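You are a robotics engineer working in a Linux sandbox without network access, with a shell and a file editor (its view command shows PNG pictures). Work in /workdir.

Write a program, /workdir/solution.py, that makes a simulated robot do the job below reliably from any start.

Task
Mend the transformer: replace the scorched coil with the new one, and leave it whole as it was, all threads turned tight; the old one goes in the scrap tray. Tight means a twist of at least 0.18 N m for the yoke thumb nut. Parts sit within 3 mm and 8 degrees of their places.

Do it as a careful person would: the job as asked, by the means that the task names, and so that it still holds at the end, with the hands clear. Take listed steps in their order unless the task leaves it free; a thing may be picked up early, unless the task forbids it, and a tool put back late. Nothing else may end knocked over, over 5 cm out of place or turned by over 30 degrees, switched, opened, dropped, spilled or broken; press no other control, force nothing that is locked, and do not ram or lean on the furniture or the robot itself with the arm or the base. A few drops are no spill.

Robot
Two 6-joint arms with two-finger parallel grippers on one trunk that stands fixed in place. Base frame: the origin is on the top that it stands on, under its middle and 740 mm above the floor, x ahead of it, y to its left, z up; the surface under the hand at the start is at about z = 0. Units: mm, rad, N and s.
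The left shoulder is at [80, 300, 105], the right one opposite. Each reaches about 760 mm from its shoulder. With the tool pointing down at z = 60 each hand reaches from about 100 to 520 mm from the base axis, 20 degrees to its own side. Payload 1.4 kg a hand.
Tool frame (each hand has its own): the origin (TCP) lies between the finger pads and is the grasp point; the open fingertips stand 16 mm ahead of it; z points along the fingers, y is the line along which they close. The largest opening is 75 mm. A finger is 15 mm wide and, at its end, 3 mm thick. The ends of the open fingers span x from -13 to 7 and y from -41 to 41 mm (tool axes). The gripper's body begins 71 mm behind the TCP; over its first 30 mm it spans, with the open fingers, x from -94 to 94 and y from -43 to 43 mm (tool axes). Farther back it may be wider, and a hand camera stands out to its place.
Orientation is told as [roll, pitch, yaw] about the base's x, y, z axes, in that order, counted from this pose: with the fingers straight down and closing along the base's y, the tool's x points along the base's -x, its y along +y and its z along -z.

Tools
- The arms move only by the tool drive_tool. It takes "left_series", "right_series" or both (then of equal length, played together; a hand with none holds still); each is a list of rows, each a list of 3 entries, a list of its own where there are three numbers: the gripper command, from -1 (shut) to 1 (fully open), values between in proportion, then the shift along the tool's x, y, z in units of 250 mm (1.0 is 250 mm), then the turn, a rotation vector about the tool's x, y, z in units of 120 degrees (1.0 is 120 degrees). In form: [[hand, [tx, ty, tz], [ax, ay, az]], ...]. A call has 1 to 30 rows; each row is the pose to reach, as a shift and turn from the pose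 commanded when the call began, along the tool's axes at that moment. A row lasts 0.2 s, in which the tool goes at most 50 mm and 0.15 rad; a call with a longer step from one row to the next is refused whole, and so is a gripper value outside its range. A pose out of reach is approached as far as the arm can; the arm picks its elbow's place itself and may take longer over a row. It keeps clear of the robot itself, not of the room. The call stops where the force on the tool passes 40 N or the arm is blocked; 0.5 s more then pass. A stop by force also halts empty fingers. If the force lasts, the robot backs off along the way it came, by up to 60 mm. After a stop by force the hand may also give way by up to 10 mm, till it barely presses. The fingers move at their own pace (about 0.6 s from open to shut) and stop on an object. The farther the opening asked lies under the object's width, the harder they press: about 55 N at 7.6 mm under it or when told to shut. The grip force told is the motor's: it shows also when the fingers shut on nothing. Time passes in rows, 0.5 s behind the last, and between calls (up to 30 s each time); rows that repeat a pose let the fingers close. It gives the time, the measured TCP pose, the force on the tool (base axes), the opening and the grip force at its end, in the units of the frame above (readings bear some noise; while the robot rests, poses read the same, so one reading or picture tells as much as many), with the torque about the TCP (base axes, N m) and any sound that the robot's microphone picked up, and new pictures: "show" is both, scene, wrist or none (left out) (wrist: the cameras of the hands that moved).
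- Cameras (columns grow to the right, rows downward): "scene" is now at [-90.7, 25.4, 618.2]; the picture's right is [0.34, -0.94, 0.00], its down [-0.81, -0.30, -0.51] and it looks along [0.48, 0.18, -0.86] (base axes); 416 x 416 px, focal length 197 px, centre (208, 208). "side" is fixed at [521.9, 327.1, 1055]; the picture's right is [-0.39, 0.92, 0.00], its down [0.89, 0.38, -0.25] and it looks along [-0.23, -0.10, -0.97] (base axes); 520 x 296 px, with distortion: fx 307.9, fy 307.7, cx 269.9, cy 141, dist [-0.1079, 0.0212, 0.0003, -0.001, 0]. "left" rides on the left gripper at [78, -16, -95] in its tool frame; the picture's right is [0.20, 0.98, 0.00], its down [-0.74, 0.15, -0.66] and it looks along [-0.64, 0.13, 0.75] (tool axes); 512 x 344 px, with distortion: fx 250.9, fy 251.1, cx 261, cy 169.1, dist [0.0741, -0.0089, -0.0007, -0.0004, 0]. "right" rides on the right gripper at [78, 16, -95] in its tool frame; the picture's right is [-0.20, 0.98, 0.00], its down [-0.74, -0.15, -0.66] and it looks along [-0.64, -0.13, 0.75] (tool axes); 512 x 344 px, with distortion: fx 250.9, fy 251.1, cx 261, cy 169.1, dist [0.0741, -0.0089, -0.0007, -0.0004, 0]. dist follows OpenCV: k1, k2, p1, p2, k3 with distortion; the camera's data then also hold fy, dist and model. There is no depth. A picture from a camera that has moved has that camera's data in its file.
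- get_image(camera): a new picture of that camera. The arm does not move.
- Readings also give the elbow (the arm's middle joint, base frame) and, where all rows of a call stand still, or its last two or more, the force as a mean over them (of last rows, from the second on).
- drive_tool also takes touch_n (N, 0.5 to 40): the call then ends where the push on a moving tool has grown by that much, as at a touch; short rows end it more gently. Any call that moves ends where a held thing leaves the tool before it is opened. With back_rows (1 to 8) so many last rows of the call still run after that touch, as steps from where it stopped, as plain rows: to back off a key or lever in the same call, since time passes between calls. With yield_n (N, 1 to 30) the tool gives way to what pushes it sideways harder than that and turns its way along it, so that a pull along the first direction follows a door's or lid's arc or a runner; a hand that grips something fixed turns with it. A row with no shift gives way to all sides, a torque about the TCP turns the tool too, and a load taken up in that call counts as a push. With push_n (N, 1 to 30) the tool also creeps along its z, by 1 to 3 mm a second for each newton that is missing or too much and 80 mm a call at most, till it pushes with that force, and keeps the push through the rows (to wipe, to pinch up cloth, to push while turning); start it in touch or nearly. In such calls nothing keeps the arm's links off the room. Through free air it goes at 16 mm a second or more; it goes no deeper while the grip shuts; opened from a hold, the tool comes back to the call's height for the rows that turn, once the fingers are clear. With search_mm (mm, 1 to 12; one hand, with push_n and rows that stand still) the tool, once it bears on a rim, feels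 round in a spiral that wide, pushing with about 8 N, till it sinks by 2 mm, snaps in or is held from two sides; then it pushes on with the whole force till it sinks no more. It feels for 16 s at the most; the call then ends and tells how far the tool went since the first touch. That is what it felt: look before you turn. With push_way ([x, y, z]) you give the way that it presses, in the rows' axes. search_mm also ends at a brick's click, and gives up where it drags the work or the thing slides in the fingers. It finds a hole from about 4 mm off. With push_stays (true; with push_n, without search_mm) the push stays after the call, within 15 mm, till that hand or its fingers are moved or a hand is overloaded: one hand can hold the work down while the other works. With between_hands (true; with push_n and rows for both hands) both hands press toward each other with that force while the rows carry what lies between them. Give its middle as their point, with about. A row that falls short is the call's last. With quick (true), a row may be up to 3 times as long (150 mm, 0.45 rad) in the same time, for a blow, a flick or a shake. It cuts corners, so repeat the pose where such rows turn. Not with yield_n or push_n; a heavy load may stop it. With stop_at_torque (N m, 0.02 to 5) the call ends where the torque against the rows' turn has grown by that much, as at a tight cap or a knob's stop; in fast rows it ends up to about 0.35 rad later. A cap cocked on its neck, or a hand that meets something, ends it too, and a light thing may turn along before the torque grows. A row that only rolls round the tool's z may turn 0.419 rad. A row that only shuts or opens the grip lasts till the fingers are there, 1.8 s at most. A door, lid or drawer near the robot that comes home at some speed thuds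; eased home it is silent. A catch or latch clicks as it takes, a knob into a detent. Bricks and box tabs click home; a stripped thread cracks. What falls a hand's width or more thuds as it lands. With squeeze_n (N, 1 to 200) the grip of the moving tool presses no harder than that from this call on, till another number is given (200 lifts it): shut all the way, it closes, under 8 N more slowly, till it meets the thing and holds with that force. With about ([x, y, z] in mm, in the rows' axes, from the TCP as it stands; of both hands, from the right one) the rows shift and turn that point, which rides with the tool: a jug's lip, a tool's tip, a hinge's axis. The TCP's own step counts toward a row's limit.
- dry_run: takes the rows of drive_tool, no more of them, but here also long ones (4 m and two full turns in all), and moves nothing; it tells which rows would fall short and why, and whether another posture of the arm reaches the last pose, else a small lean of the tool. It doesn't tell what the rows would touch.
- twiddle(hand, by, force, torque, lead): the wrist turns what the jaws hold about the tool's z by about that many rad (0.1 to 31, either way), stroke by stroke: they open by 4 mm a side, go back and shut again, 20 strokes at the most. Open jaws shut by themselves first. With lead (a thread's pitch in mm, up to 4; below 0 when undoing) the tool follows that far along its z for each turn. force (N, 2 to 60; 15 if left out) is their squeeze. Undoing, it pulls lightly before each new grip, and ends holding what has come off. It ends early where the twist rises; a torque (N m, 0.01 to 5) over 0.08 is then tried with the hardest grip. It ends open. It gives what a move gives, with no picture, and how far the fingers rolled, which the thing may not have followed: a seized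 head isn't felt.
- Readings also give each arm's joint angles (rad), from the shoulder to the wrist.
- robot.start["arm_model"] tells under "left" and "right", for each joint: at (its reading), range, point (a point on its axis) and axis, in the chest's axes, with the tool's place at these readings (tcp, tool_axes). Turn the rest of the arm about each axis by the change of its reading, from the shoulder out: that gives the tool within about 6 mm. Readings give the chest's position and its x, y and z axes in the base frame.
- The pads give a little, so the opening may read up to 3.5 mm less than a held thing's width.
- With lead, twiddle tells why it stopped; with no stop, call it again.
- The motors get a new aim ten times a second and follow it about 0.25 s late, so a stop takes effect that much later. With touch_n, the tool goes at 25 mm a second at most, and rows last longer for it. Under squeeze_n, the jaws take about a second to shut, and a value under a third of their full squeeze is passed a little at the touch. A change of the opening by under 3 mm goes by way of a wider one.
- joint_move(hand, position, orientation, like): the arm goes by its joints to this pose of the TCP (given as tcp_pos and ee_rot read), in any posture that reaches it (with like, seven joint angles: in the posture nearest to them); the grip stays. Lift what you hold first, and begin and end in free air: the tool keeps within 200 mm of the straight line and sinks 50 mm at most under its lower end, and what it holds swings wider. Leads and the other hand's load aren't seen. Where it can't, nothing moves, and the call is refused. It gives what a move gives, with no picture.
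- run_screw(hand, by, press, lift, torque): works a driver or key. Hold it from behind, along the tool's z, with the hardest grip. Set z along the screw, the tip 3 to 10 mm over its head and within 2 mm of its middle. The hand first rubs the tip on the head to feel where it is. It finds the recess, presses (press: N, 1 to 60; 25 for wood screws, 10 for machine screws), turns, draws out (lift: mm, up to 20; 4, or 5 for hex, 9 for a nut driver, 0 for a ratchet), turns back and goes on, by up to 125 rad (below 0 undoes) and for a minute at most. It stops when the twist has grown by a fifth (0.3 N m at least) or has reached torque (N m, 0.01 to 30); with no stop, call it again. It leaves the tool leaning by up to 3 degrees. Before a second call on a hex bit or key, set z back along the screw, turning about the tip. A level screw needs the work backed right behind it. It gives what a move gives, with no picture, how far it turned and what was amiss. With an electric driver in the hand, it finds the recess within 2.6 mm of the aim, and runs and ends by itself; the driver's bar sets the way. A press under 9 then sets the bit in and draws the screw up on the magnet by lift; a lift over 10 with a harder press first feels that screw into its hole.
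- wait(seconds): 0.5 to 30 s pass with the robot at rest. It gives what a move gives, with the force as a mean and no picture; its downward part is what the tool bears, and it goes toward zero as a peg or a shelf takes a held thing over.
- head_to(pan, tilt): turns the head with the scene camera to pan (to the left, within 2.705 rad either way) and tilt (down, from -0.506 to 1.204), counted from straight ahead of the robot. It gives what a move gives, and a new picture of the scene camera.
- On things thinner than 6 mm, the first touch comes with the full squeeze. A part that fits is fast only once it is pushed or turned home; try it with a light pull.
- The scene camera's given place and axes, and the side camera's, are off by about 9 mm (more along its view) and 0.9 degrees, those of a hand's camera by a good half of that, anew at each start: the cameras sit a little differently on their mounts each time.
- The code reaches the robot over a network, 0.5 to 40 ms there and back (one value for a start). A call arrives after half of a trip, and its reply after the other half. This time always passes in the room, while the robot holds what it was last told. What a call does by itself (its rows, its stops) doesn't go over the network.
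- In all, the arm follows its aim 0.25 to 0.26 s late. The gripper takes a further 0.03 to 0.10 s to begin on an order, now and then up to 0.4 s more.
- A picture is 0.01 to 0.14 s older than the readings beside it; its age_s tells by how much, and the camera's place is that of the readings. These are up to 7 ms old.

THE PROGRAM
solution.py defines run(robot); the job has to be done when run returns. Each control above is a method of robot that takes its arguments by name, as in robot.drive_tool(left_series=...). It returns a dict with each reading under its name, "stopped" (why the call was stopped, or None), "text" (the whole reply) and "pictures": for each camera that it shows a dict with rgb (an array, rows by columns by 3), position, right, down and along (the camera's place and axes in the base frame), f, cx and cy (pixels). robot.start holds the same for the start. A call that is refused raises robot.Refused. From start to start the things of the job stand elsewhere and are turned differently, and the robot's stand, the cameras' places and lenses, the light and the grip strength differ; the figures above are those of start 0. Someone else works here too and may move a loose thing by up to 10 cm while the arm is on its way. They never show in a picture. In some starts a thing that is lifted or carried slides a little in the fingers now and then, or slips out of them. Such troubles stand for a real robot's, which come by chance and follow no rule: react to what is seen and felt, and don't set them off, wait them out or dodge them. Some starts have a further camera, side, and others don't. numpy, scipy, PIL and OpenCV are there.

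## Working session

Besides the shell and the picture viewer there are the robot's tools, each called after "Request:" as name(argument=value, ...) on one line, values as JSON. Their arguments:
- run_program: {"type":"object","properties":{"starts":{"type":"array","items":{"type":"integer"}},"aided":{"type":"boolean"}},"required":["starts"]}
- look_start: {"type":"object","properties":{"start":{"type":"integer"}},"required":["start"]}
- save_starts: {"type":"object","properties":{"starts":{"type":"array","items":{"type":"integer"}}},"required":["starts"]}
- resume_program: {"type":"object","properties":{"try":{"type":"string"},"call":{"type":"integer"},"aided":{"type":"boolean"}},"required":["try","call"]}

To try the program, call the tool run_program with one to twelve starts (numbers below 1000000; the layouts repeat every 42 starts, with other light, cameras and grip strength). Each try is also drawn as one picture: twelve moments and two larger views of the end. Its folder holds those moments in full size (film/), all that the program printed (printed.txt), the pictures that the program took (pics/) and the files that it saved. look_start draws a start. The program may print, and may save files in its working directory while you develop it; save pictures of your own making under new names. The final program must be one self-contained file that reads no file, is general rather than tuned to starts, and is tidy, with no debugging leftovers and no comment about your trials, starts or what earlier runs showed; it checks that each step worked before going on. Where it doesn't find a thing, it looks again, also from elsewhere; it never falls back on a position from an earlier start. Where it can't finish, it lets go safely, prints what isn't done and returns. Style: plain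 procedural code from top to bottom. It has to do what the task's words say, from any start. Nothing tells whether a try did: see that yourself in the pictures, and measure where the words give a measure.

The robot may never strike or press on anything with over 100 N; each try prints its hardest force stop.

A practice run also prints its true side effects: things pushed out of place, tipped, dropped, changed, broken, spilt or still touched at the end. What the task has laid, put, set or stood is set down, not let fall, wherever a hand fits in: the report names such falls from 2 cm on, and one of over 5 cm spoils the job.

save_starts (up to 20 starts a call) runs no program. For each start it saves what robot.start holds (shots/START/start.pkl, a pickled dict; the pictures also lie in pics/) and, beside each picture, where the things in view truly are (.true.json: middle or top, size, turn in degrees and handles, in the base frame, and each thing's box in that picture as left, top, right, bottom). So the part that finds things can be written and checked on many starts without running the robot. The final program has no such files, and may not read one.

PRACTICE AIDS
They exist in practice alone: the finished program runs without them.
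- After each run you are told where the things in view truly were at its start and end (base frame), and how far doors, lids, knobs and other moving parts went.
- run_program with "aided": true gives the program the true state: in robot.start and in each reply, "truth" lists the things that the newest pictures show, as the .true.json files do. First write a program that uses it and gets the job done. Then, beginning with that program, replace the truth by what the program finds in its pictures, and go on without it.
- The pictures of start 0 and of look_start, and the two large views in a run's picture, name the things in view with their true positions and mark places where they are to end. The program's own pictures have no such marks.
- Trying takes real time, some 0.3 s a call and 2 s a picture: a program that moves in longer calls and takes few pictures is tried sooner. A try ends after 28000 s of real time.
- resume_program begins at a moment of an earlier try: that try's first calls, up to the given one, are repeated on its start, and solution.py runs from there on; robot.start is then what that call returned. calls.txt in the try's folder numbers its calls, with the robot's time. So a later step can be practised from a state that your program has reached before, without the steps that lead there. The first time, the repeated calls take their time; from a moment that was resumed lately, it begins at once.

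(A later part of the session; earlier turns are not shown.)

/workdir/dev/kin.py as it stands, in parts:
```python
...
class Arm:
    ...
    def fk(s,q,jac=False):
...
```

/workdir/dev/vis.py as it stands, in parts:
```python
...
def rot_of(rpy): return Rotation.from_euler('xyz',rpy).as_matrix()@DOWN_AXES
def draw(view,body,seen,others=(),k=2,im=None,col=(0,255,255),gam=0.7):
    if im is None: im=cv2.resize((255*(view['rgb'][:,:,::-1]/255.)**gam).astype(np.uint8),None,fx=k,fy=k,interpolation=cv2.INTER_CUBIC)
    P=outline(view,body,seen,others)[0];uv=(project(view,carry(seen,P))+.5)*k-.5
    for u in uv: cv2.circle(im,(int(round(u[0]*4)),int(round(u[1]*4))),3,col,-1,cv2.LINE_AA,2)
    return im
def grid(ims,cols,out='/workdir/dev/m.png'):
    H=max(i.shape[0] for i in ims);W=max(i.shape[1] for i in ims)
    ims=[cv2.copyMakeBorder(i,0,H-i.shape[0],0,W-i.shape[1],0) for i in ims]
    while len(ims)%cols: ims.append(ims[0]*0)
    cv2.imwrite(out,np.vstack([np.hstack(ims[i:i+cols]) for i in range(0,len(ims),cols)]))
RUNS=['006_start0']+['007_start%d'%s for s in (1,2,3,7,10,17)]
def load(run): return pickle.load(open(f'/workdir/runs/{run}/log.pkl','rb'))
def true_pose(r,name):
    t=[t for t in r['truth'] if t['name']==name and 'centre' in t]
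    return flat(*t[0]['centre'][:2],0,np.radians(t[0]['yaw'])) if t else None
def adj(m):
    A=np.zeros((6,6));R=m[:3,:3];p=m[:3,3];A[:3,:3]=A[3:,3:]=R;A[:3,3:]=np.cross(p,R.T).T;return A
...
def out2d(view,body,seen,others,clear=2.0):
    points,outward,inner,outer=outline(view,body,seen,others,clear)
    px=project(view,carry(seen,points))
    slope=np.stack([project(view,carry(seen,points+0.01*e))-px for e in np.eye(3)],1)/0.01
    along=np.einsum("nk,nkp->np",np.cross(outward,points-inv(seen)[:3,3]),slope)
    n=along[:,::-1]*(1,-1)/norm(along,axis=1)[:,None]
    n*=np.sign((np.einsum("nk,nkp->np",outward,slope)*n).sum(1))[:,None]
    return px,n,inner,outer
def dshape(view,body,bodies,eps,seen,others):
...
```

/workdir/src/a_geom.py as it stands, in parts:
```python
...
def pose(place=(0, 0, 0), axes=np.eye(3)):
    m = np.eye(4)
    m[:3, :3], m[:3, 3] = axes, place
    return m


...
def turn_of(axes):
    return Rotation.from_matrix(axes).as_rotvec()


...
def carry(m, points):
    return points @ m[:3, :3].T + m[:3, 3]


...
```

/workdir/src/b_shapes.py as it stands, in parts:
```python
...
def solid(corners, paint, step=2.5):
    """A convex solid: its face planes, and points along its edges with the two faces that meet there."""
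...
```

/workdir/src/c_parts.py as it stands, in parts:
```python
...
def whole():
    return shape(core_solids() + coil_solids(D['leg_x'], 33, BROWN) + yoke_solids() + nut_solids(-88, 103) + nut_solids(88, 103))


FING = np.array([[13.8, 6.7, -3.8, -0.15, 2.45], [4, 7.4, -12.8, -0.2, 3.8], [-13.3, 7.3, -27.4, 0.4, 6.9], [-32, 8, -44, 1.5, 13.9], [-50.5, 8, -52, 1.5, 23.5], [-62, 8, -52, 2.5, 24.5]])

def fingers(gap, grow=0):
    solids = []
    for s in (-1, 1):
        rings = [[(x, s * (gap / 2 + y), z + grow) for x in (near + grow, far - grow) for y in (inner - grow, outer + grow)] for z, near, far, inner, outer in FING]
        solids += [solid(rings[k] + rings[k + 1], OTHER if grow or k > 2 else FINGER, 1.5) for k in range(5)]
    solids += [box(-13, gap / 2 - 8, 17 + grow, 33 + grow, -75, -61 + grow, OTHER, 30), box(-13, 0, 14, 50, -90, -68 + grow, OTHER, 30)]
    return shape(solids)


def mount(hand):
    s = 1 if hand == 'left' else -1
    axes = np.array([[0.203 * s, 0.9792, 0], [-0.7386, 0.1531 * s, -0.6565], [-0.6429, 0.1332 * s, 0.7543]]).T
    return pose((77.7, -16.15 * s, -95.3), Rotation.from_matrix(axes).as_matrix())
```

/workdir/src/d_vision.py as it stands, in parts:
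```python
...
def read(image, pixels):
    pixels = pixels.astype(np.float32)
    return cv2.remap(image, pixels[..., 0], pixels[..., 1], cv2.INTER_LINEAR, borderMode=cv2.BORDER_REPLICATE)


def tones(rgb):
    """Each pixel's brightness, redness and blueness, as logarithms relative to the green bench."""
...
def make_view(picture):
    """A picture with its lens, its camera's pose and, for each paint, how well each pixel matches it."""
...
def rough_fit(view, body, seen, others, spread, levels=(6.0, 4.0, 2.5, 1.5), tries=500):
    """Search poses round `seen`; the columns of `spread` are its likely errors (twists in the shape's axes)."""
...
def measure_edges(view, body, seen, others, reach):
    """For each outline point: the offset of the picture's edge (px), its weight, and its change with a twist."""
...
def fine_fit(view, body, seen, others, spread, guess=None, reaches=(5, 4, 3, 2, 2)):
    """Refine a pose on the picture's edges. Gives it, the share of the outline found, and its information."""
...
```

View /workdir/dev/m.png

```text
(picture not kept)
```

```bash
cd /workdir && python3 - <<'E'
import re
s=open('/workdir/src/c_parts.py').read()
s=re.sub(r"FING = .*","FING = np.array([[13.8, 6.7, -3.8, -0.15, 2.45], [4, 7.4, -12.8, -0.2, 3.8], [-13.3, 7.3, -27.4, 0.4, 6.9], [-32, 8, -44, 1.5, 13.9], [-50.5, 8, -52, 1.5, 23.5], [-62, 8, -52, 2.5, 24.5]])",s)
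s=s.replace("solid(a + b, OTHER if grow else FINGER, 1.5) for a, b in zip(rings, rings[1:])]","solid(rings[k] + rings[k + 1], OTHER if grow or k > 2 else FINGER, 1.5) for k in range(5)]")
open('/workdir/src/c_parts.py','w').write(s)
E
cat > dev/t6.py <<'E'
from vis import *
G=[]
def mspread(h): return adj(mount(h))*[3,3,6,.005,.005,.005]
for run in RUNS:
    L=load(run); h=L[0]['h']; W=true_pose(L[0]['r'],'transformer core')
    for l in L:
        r=l['r']
        if h not in r['pictures']: continue
        v=make_view(r['pictures'][h]); gap=r[h+'_finger_gap']
        if l['tag']=='fing':
            g0=inv(mount(h))
            if gap>70: m=rough_fit(v,fingers(gap),g0,[],mspread(h)); m,q,_=fine_fit(v,fingers(gap),m,[],mspread(h),g0); m1=m
            else: m1,q,_=fine_fit(v,fingers(gap),m,[],mspread(h),g0)
            if gap>40: print(run,gap,carry(m1,np.array([0,0,12.]))-carry(g0,np.array([0,0,12.])),round(q,2))
            continue
        H=pose(r[h+'_tcp_pos'],rot_of(r[h+'_ee_rot']))
        g=m@inv(H)@W; oth=[(fingers(gap,1.5),m)]
        S=adj(inv(W)@H@pose((-44,0,-100)))*[4,4,4,.03,.03,.03]
        B=whole()
        t=time.time(); s=rough_fit(v,B,g,oth,S); s,q,I=fine_fit(v,B,s,oth,S,g)
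        G.append(dict(run=run,h=h,pic=r['pictures'][h],seen=s,g=g,S=S,m=m,gap=gap,W=W,H=H,q=np.array(r[h+'_joint angles']),found=q))
    print(run,np.array([g['found'] for g in G if g['run']==run]),time.time()-t)
pickle.dump(G,open('dev/G.pkl','wb'))
grid([draw(make_view(g['pic']),B,g['seen'],[(fingers(g['gap'],1.5),g['m'])],k=1.6)[:380,60:700] for g in G[3::9]],3)
E
python3 dev/t6.py
```

```text
006_start0 74.9 [-5.13 -0.3   4.12] 0.99
006_start0 48.8 [-5.09 -0.23  3.12] 0.99
006_start0 [0.87 0.79 0.73 0.71 0.81 0.74 0.81 0.76 0.79 0.85 0.75 0.78 0.85 0.86 0.77 0.88] 0.256716251373291
007_start1 75.0 [ 2.28  1.24 13.  ] 0.95
007_start1 53.0 [ 2.24  1.33 12.37] 0.99
007_start1 [0.84 0.81 0.71 0.79 0.88 0.78 0.82 0.87 0.76 0.83 0.86 0.78 0.83 0.8 ] 0.3094468116760254
007_start2 75.0 [ 2.04 -0.57 -5.98] 0.98
007_start2 53.1 [ 2.06 -0.59 -6.26] 0.97
007_start2 [0.76 0.78 0.81 0.52 0.66 0.67 0.77 0.76 0.74 0.7  0.8  0.8  0.77 0.8 ] 0.3216245174407959
007_start3 75.0 [3.93 2.82 7.69] 0.96
007_start3 53.0 [3.79 2.9  7.  ] 0.95
007_start3 [0.82 0.77 0.79 0.77 0.78 0.75 0.81 0.84 0.71 0.78 0.81 0.75 0.81 0.84] 0.342313289642334
007_start7 75.1 [ 0.09  3.37 -0.35] 1.0
007_start7 52.9 [ 0.07  3.48 -1.34] 0.99
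007_start7 [0.8  0.78 0.74 0.68 0.69 0.71 0.64 0.81 0.6  0.75 0.77 0.74 0.68 0.74] 0.32939791679382324
007_start10 75.1 [-1.85 -1.83  5.11] 0.95
007_start10 52.9 [-1.92 -1.74  4.1 ] 0.96
007_start10 [0.82 0.85 0.83 0.8  0.89 0.86 0.83 0.77 0.78 0.73 0.77 0.76 0.87 0.86] 0.35188770294189453
007_start17 75.0 [-3.94  2.76 -0.01] 0.93
007_start17 52.9 [-3.92  2.74 -0.73] 0.89
007_start17 [0.83 0.78 0.86 0.74 0.75 0.84 0.84 0.8  0.8  0.77 0.81 0.75 0.8  0.79] 0.3573191165924072
```

View /workdir/dev/m.png

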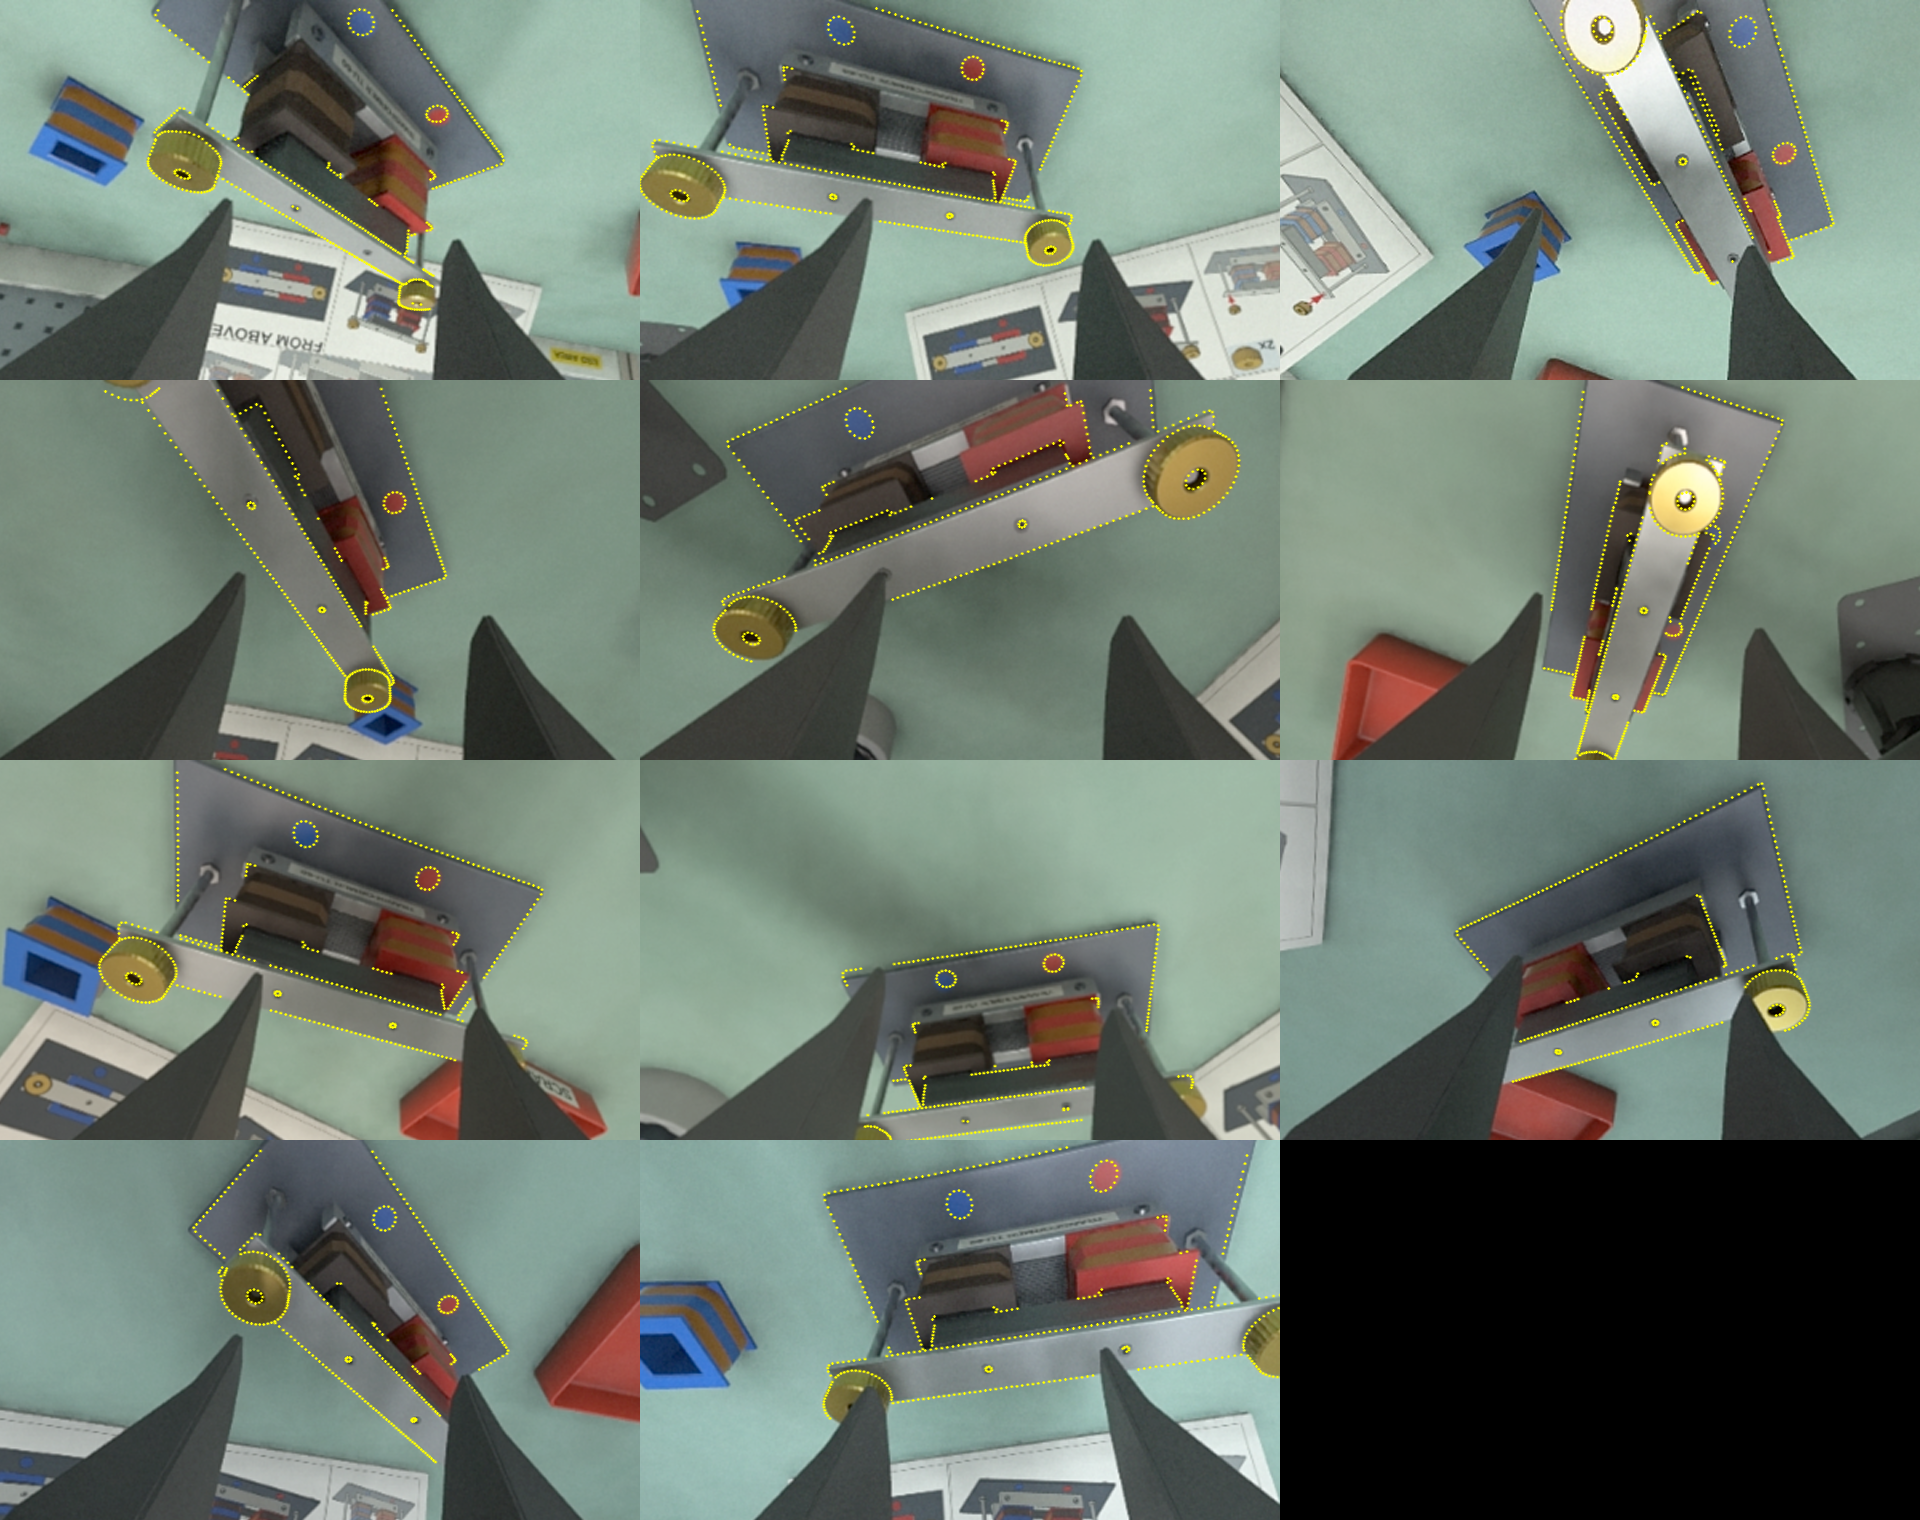

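```bash
cd /workdir && cat > dev/t7.py <<'E'
from vis import *
G=pickle.load(open('dev/G.pkl','rb'))
for g in G: g['v']=make_view(g['pic']); g['v']['paint']=g['v']['paint'].astype(np.float16); g['oth']=[(fingers(g['gap'],1.5),g['m'])]
keys=['plate_z','strap_y','strap_lo','bar_x','bar_y','nut_lo','dot_x','dot_y','dot_r','screw_x','bore','nut_r','nut_bore','plate_x','plate_y','coil','strap_x']
for it in range(4):
    B=whole();bs=[]
    for k in keys: D[k]+=0.3;bs.append(whole());D[k]-=0.3
    H=np.zeros((len(keys),)*2);b=np.zeros(len(keys));Q=[]
    for g in G[it%2::2]:
        v=g['v'];g['seen'],q,_=fine_fit(v,B,g['seen'],g['oth'],g['S'],g['g'],(3,2));Q.append(q)
        reach=4 if it<2 else 2
        P,o,m,Jp=measure_edges(v,B,g['seen'],g['oth'],reach); Js=dshape(v,B,bs,0.3,g['seen'],g['oth']); W=m/(1+(o/(0.4*reach))**2)**2
        Hpp=Jp.T*W@Jp+np.eye(6)*1e-3;Hsp=Js.T*W@Jp
        H+=Js.T*W@Js-Hsp@inv(Hpp)@Hsp.T;b+=Js.T*W@o-Hsp@inv(Hpp)@(Jp.T*W@o)
    d=np.linalg.solve(H+np.eye(len(b)),b)
    for k,x in zip(keys,d): D[k]+=x
    print(it,np.mean(Q),{k:round(float(D[k]),2) for k in keys},flush=True)
T={}
B=whole()
for g in G:
    v=g['v'];g['seen'],q,_=fine_fit(v,B,g['seen'],g['oth'],g['S'],g['g'],(3,2,2))
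    t=tones(v['rgb'])
    for body,seen,oth in((B,g['seen'],g['oth']),(fingers(g['gap']),g['m'],[])):
        px,n,i,o=out2d(v,body,seen,oth,4.0)
        if not len(px): continue
        for pp,c in((px-2.7*n,i),(px+2.7*n,o)):
            val=read(t,pp[None])[0]
            for k in set(c):
                if body is B or k==FINGER: T.setdefault(k,[]).append(val[c==k])
    del g['v'],g['oth']
for k in sorted(T):
    a=np.vstack(T[k]);p=np.percentile(a,[16,50,84],axis=0);print(k,len(a),p[1],(p[2]-p[0])/2,np.percentile(a[:,0],[2,98]))
pickle.dump(G,open('dev/G.pkl','wb'))
E
time python3 dev/t7.py
cat > dev/t8.py <<'E'
from vis import *
from kin import Arm,J
from scipy.optimize import least_squares
G=pickle.load(open('dev/G.pkl','rb'))
for run in RUNS:
    gs=[g for g in G if g['run']==run]; h=gs[0]['h']
    A=Arm(pickle.load(open('shots/%s/start.pkl'%run.split('start')[1],'rb')),h)
    print(run)
    for g in gs:
        Ht=g['W']@inv(g['seen'])@g['m']; g['Ht']=Ht
        e=np.r_[Ht[:3,3]-g['H'][:3,3],turn_of(Ht[:3,:3]@g['H'][:3,:3].T)]
        _,_,Jm,_=A.fk(g['q'][J],True)
        if run in RUNS[:3]: print('  ',(e*[1,1,1,57.3,57.3,57.3]).round(1),'dq',(np.linalg.solve(Jm,e)*1000).round(0),g['q'][J])
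E
python3 dev/t8.py
```

```text
0 0.7870361 {'plate_z': 7.41, 'strap_y': 11.96, 'strap_lo': 100.67, 'bar_x': 53.26, 'bar_y': 13.86, 'nut_lo': 108.29, 'dot_x': 39.29, 'dot_y': -40.15, 'dot_r': 6.99, 'screw_x': 30.04, 'bore': 15.52, 'nut_r': 12.93, 'nut_bore': 3.2, 'plate_x': 109.85, 'plate_y': 54.89, 'coil': 25.1, 'strap_x': 99.99}
1 0.83956194 {'plate_z': 8.36, 'strap_y': 12.0, 'strap_lo': 102.08, 'bar_x': 53.34, 'bar_y': 13.75, 'nut_lo': 108.35, 'dot_x': 39.25, 'dot_y': -40.26, 'dot_r': 6.99, 'screw_x': 30.03, 'bore': 15.5, 'nut_r': 12.88, 'nut_bore': 3.33, 'plate_x': 109.73, 'plate_y': 54.92, 'coil': 25.11, 'strap_x': 100.01}
2 0.88278466 {'plate_z': 8.56, 'strap_y': 12.02, 'strap_lo': 102.72, 'bar_x': 53.32, 'bar_y': 13.77, 'nut_lo': 108.43, 'dot_x': 39.27, 'dot_y': -40.3, 'dot_r': 7.0, 'screw_x': 29.99, 'bore': 15.54, 'nut_r': 12.9, 'nut_bore': 3.32, 'plate_x': 109.76, 'plate_y': 54.9, 'coil': 25.13, 'strap_x': 100.04}
3 0.884574 {'plate_z': 8.69, 'strap_y': 12.04, 'strap_lo': 103.12, 'bar_x': 53.28, 'bar_y': 13.73, 'nut_lo': 108.49, 'dot_x': 39.26, 'dot_y': -40.3, 'dot_r': 6.99, 'screw_x': 29.92, 'bore': 15.51, 'nut_r': 12.9, 'nut_bore': 3.33, 'plate_x': 109.71, 'plate_y': 54.92, 'coil': 25.11, 'strap_x': 100.03}
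0 18649 [-0.1   0.01  0.  ] [0.23 0.01 0.01] [-0.74  0.16]
1 14920 [-0.58  0.13  0.17] [0.2  0.04 0.02] [-1.08 -0.2 ]
2 8386 [-0.53  0.35 -0.59] [0.31 0.06 0.07] [-1.1   0.38]
3 4464 [-0.79  1.13  0.04] [0.3  0.16 0.04] [-1.7  -0.33]
4 1070 [-0.7  -0.17  0.67] [0.21 0.12 0.07] [-1.07 -0.22]
5 2974 [-1.27  0.3   0.04] [0.31 0.04 0.03] [-2.08 -0.76]
7 4534 [-0.99  0.13  0.06] [0.24 0.1  0.03] [-1.54 -0.53]
8 12168 [-0.17  0.18  0.08] [0.28 0.02 0.02] [-0.9   0.47]
9 15530 [-1.17  0.12  0.03] [0.19 0.04 0.02] [-1.41 -0.8 ]
10 1733 [-1.86  0.43 -0.36] [0.55 0.14 0.37] [-2.52  0.45]
006_start0
   [-4.4 -0.2 -0.2 -0.5  1.3  1.4] dq [ -3.  -3.   2.  10. -16.  27.] [ 0.78 -0.11  1.55  1.44  1.57 -0.01]
   [-3.3 -0.7 -0.5 -0.3  1.5  1.2] dq [ -5.   6.  -4.  13. -17.  23.] [ 0.78 -0.32  1.71  1.44  1.57 -0.01]
   [-3.7  0.3 -0.8 -0.5  1.4  1.4] dq [ -9.  -2.   3.   9. -19.  21.] [ 0.78 -0.48  1.99  1.33  1.57 -0.01]
   [-4.1 -0.2 -1.7 -0.7  1.5  0.8] dq [ -8.  -4.   5.   8. -20.  19.] [ 0.78 -0.73  2.17  1.21  1.57 -0.01]
   [-2.4 -0.  -0.4 -0.1  1.5  1.5] dq [ -7.   4.   1.  10. -16.  23.] [ 0.9  -0.29  1.78  1.4   1.53  0.71]
   [-2.5 -0.8  0.1  0.   1.5  1.6] dq [ -5.   7.  -3.  12. -18.  24.] [ 0.89 -0.17  1.79  1.42  1.55  0.9 ]
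   [-1.1  0.9 -1.1 -0.2  1.2  1.9] dq [-10.  -3.  10.   3. -16.  24.] [ 0.91 -0.13  1.78  1.41  1.55  1.42]
   [-1.7  1.3 -0.3 -1.1  1.   1.5] dq [-12. -14.  20.  -7. -25.  16.] [ 0.77 -0.02  1.68  1.39  1.55  1.88]
   [-2.9 -1.7  0.3 -0.4  0.9  1.7] dq [  0.  -1.   3.   6. -13.  31.] [0.68 0.05 1.58 1.41 1.56 0.69]
   [-3.1 -0.8 -0.5 -0.8  1.2  1.4] dq [ -7.   1.   1.   6. -22.  20.] [ 0.67  0.15  1.47  1.42  1.57 -0.12]
   [-3.1  0.3 -2.1 -0.3  1.3  1.7] dq [ -5.   6.  -1.   8. -16.  26.] [ 0.7   0.01  1.64  1.4   1.58 -0.98]
   [-3.2  3.  -0.6 -0.7  0.8  2. ] dq [ -8.  -9.   7.   4. -16.  28.] [ 0.81 -0.03  1.69  1.39  1.58 -1.57]
   [-3.9 -1.8 -1.  -0.2  1.2  1.3] dq [  5.   8.  -5.  12. -10.  31.] [ 0.67 -0.21  1.75  1.41  1.6  -0.73]
   [-4.3  0.1 -0.5 -0.4  1.2  1.4] dq [ -3.  -3.   4.   9. -14.  26.] [ 0.78 -0.11  1.55  1.45  1.57 -0.01]
   [-3.2 -0.7 -0.4 -0.3  1.6  1.2] dq [ -6.   7.  -5.  14. -18.  21.] [ 0.78 -0.32  1.71  1.45  1.57 -0.01]
   [-4.6 -0.3 -0.3 -0.6  1.3  1.4] dq [ -2.  -4.   4.   9. -16.  27.] [ 0.78 -0.11  1.56  1.45  1.57 -0.01]
007_start1
   [-1.7 -0.9 -0.7 -1.2  0.5  2.3] dq [-15.  -5.   7.  -2. -20.  27.] [ 0.44 -0.18  1.84  1.41  1.57 -0.02]
   [-1.2 -1.9 -0.5 -1.1  0.4  1.9] dq [ -9.  -4.   7.  -2. -17.  26.] [ 0.37 -0.29  1.92  1.4   1.56  0.39]
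   [-1.2 -0.1  0.6 -0.7  0.6  2. ] dq [ -8. -11.   7.   1. -13.  29.] [ 0.74 -0.38  1.99  1.41  1.54  1.27]
   [-1.2 -0.3 -0.1 -0.8  0.3  1.8] dq [ -6. -12.  11.  -2. -12.  26.] [ 0.48 -0.3   1.92  1.42  1.55  1.5 ]
   [-0.3  1.   0.  -0.9  0.6  2.1] dq [-14.  -9.   9.   0. -15.  24.] [ 0.54 -0.37  1.98  1.42  1.55  1.87]
   [-1.2 -0.8 -0.  -1.   0.1  1.9] dq [ -9. -14.  14.  -7. -15.  26.] [ 0.43 -0.12  1.79  1.41  1.56  0.85]
   [-1.4 -0.8 -0.7 -1.1  0.4  2.3] dq [-14.  -9.  10.  -5. -17.  29.] [ 0.47 -0.19  1.78  1.42  1.56  0.21]
   [-2.8 -0.6 -1.5 -1.4  0.7  1.9] dq [-16.  -8.  10.  -4. -25.  21.] [ 0.54 -0.26  1.84  1.42  1.58 -0.43]
   [-4.2  0.5 -1.8 -1.3  0.6  2.4] dq [-12. -14.  14.  -5. -22.  31.] [ 0.63 -0.2   1.84  1.42  1.58 -0.84]
   [-4.3  0.4 -1.9 -1.9  0.5  1.8] dq [-17. -15.  13.  -4. -32.  18.] [ 0.45 -0.25  1.86  1.42  1.59 -1.52]
   [-3.3  2.2 -2.1 -1.8  0.8  2.1] dq [-23. -12.  11.  -3. -33.  16.] [ 0.52 -0.23  1.88  1.41  1.58 -1.75]
   [-4.2  0.4 -1.7 -1.3  0.7  2.3] dq [-12. -13.  13.  -4. -23.  30.] [ 0.67 -0.24  1.88  1.42  1.58 -0.81]
   [-2.8 -1.3 -1.4 -1.4  0.4  1.8] dq [-12. -10.  12.  -7. -24.  20.] [ 0.45 -0.13  1.79  1.43  1.58 -0.33]
   [-2.1 -1.3 -0.5 -1.1  0.2  1.9] dq [ -9. -12.  12.  -6. -18.  25.] [ 0.44 -0.13  1.78  1.42  1.57  0.26]
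007_start2
   [-1.6  2.9 -0.6  1.4  1.2  3.4] dq [-7. 17. -9. 23. 13. 51.] [ 0.68 -0.23  1.82  1.43  1.56 -0.1 ]
   [-1.7  2.2 -0.4  1.2  0.9  2.9] dq [-4.  9. -4. 20. 11. 46.] [ 0.65 -0.19  1.82  1.43  1.57  0.35]
   [-0.3  2.5 -0.5  1.4  0.9  3.1] dq [-5. 10. -6. 22. 12. 49.] [ 0.64 -0.14  1.79  1.43  1.56  0.85]
   [ 2.7  3.4 -1.5  1.7  0.6  3. ] dq [-8. 14. -9. 24. 15. 42.] [ 0.87 -0.27  1.92  1.42  1.55  1.58]
   [ 2.3  5.4 -4.4  1.9  0.3  2.6] dq [-6.  8.  5. 17. 19. 39.] [ 0.91 -0.15  1.83  1.4   1.56  1.92]
   [ 2.8  3.9 -2.7  1.8  0.7  3.2] dq [-17.  15.  -1.  19.  11.  38.] [ 0.92 -0.18  1.84  1.43  1.56  1.03]
   [-0.5  3.2 -0.9  1.8  0.9  3. ] dq [-9. 17. -7. 24. 10. 42.] [ 0.87 -0.15  1.81  1.42  1.56  0.28]
   [-1.7  4.2 -0.9  1.7  0.9  3.1] dq [-6. 17. -8. 24. 14. 48.] [ 0.79 -0.13  1.78  1.41  1.58 -0.5 ]
   [-1.8  5.2 -1.5  1.9  0.7  3.3] dq [-2. 17. -6. 22. 19. 53.] [ 0.81 -0.14  1.79  1.41  1.58 -0.96]
   [-0.7  7.5 -2.   1.7  0.3  3.2] dq [-7.  7.  4. 16. 15. 48.] [ 0.97 -0.13  1.79  1.43  1.58 -1.31]
   [-2.   5.1 -3.   1.6  0.7  2.9] dq [ 3. 13.  1. 15. 15. 53.] [ 0.76 -0.15  1.8   1.43  1.58 -1.83]
   [-2.8  3.2  0.2  2.   0.7  2.9] dq [ 14.  21. -12.  24.  27.  62.] [ 0.66 -0.34  1.94  1.43  1.59 -1.14]
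   [-1.   3.9 -0.6  1.9  0.8  3.3] dq [-8. 19. -7. 22. 16. 49.] [ 0.79 -0.23  1.88  1.43  1.58 -0.3 ]
   [-0.6  3.6 -1.1  1.7  0.8  3.3] dq [-8. 13. -3. 21. 15. 48.] [ 0.82 -0.31  1.91  1.43  1.56  0.32]
007_start3
007_start7
007_start10
007_start17
real	2m14.816s
user	3m52.830s
sys	0m14.785s
```

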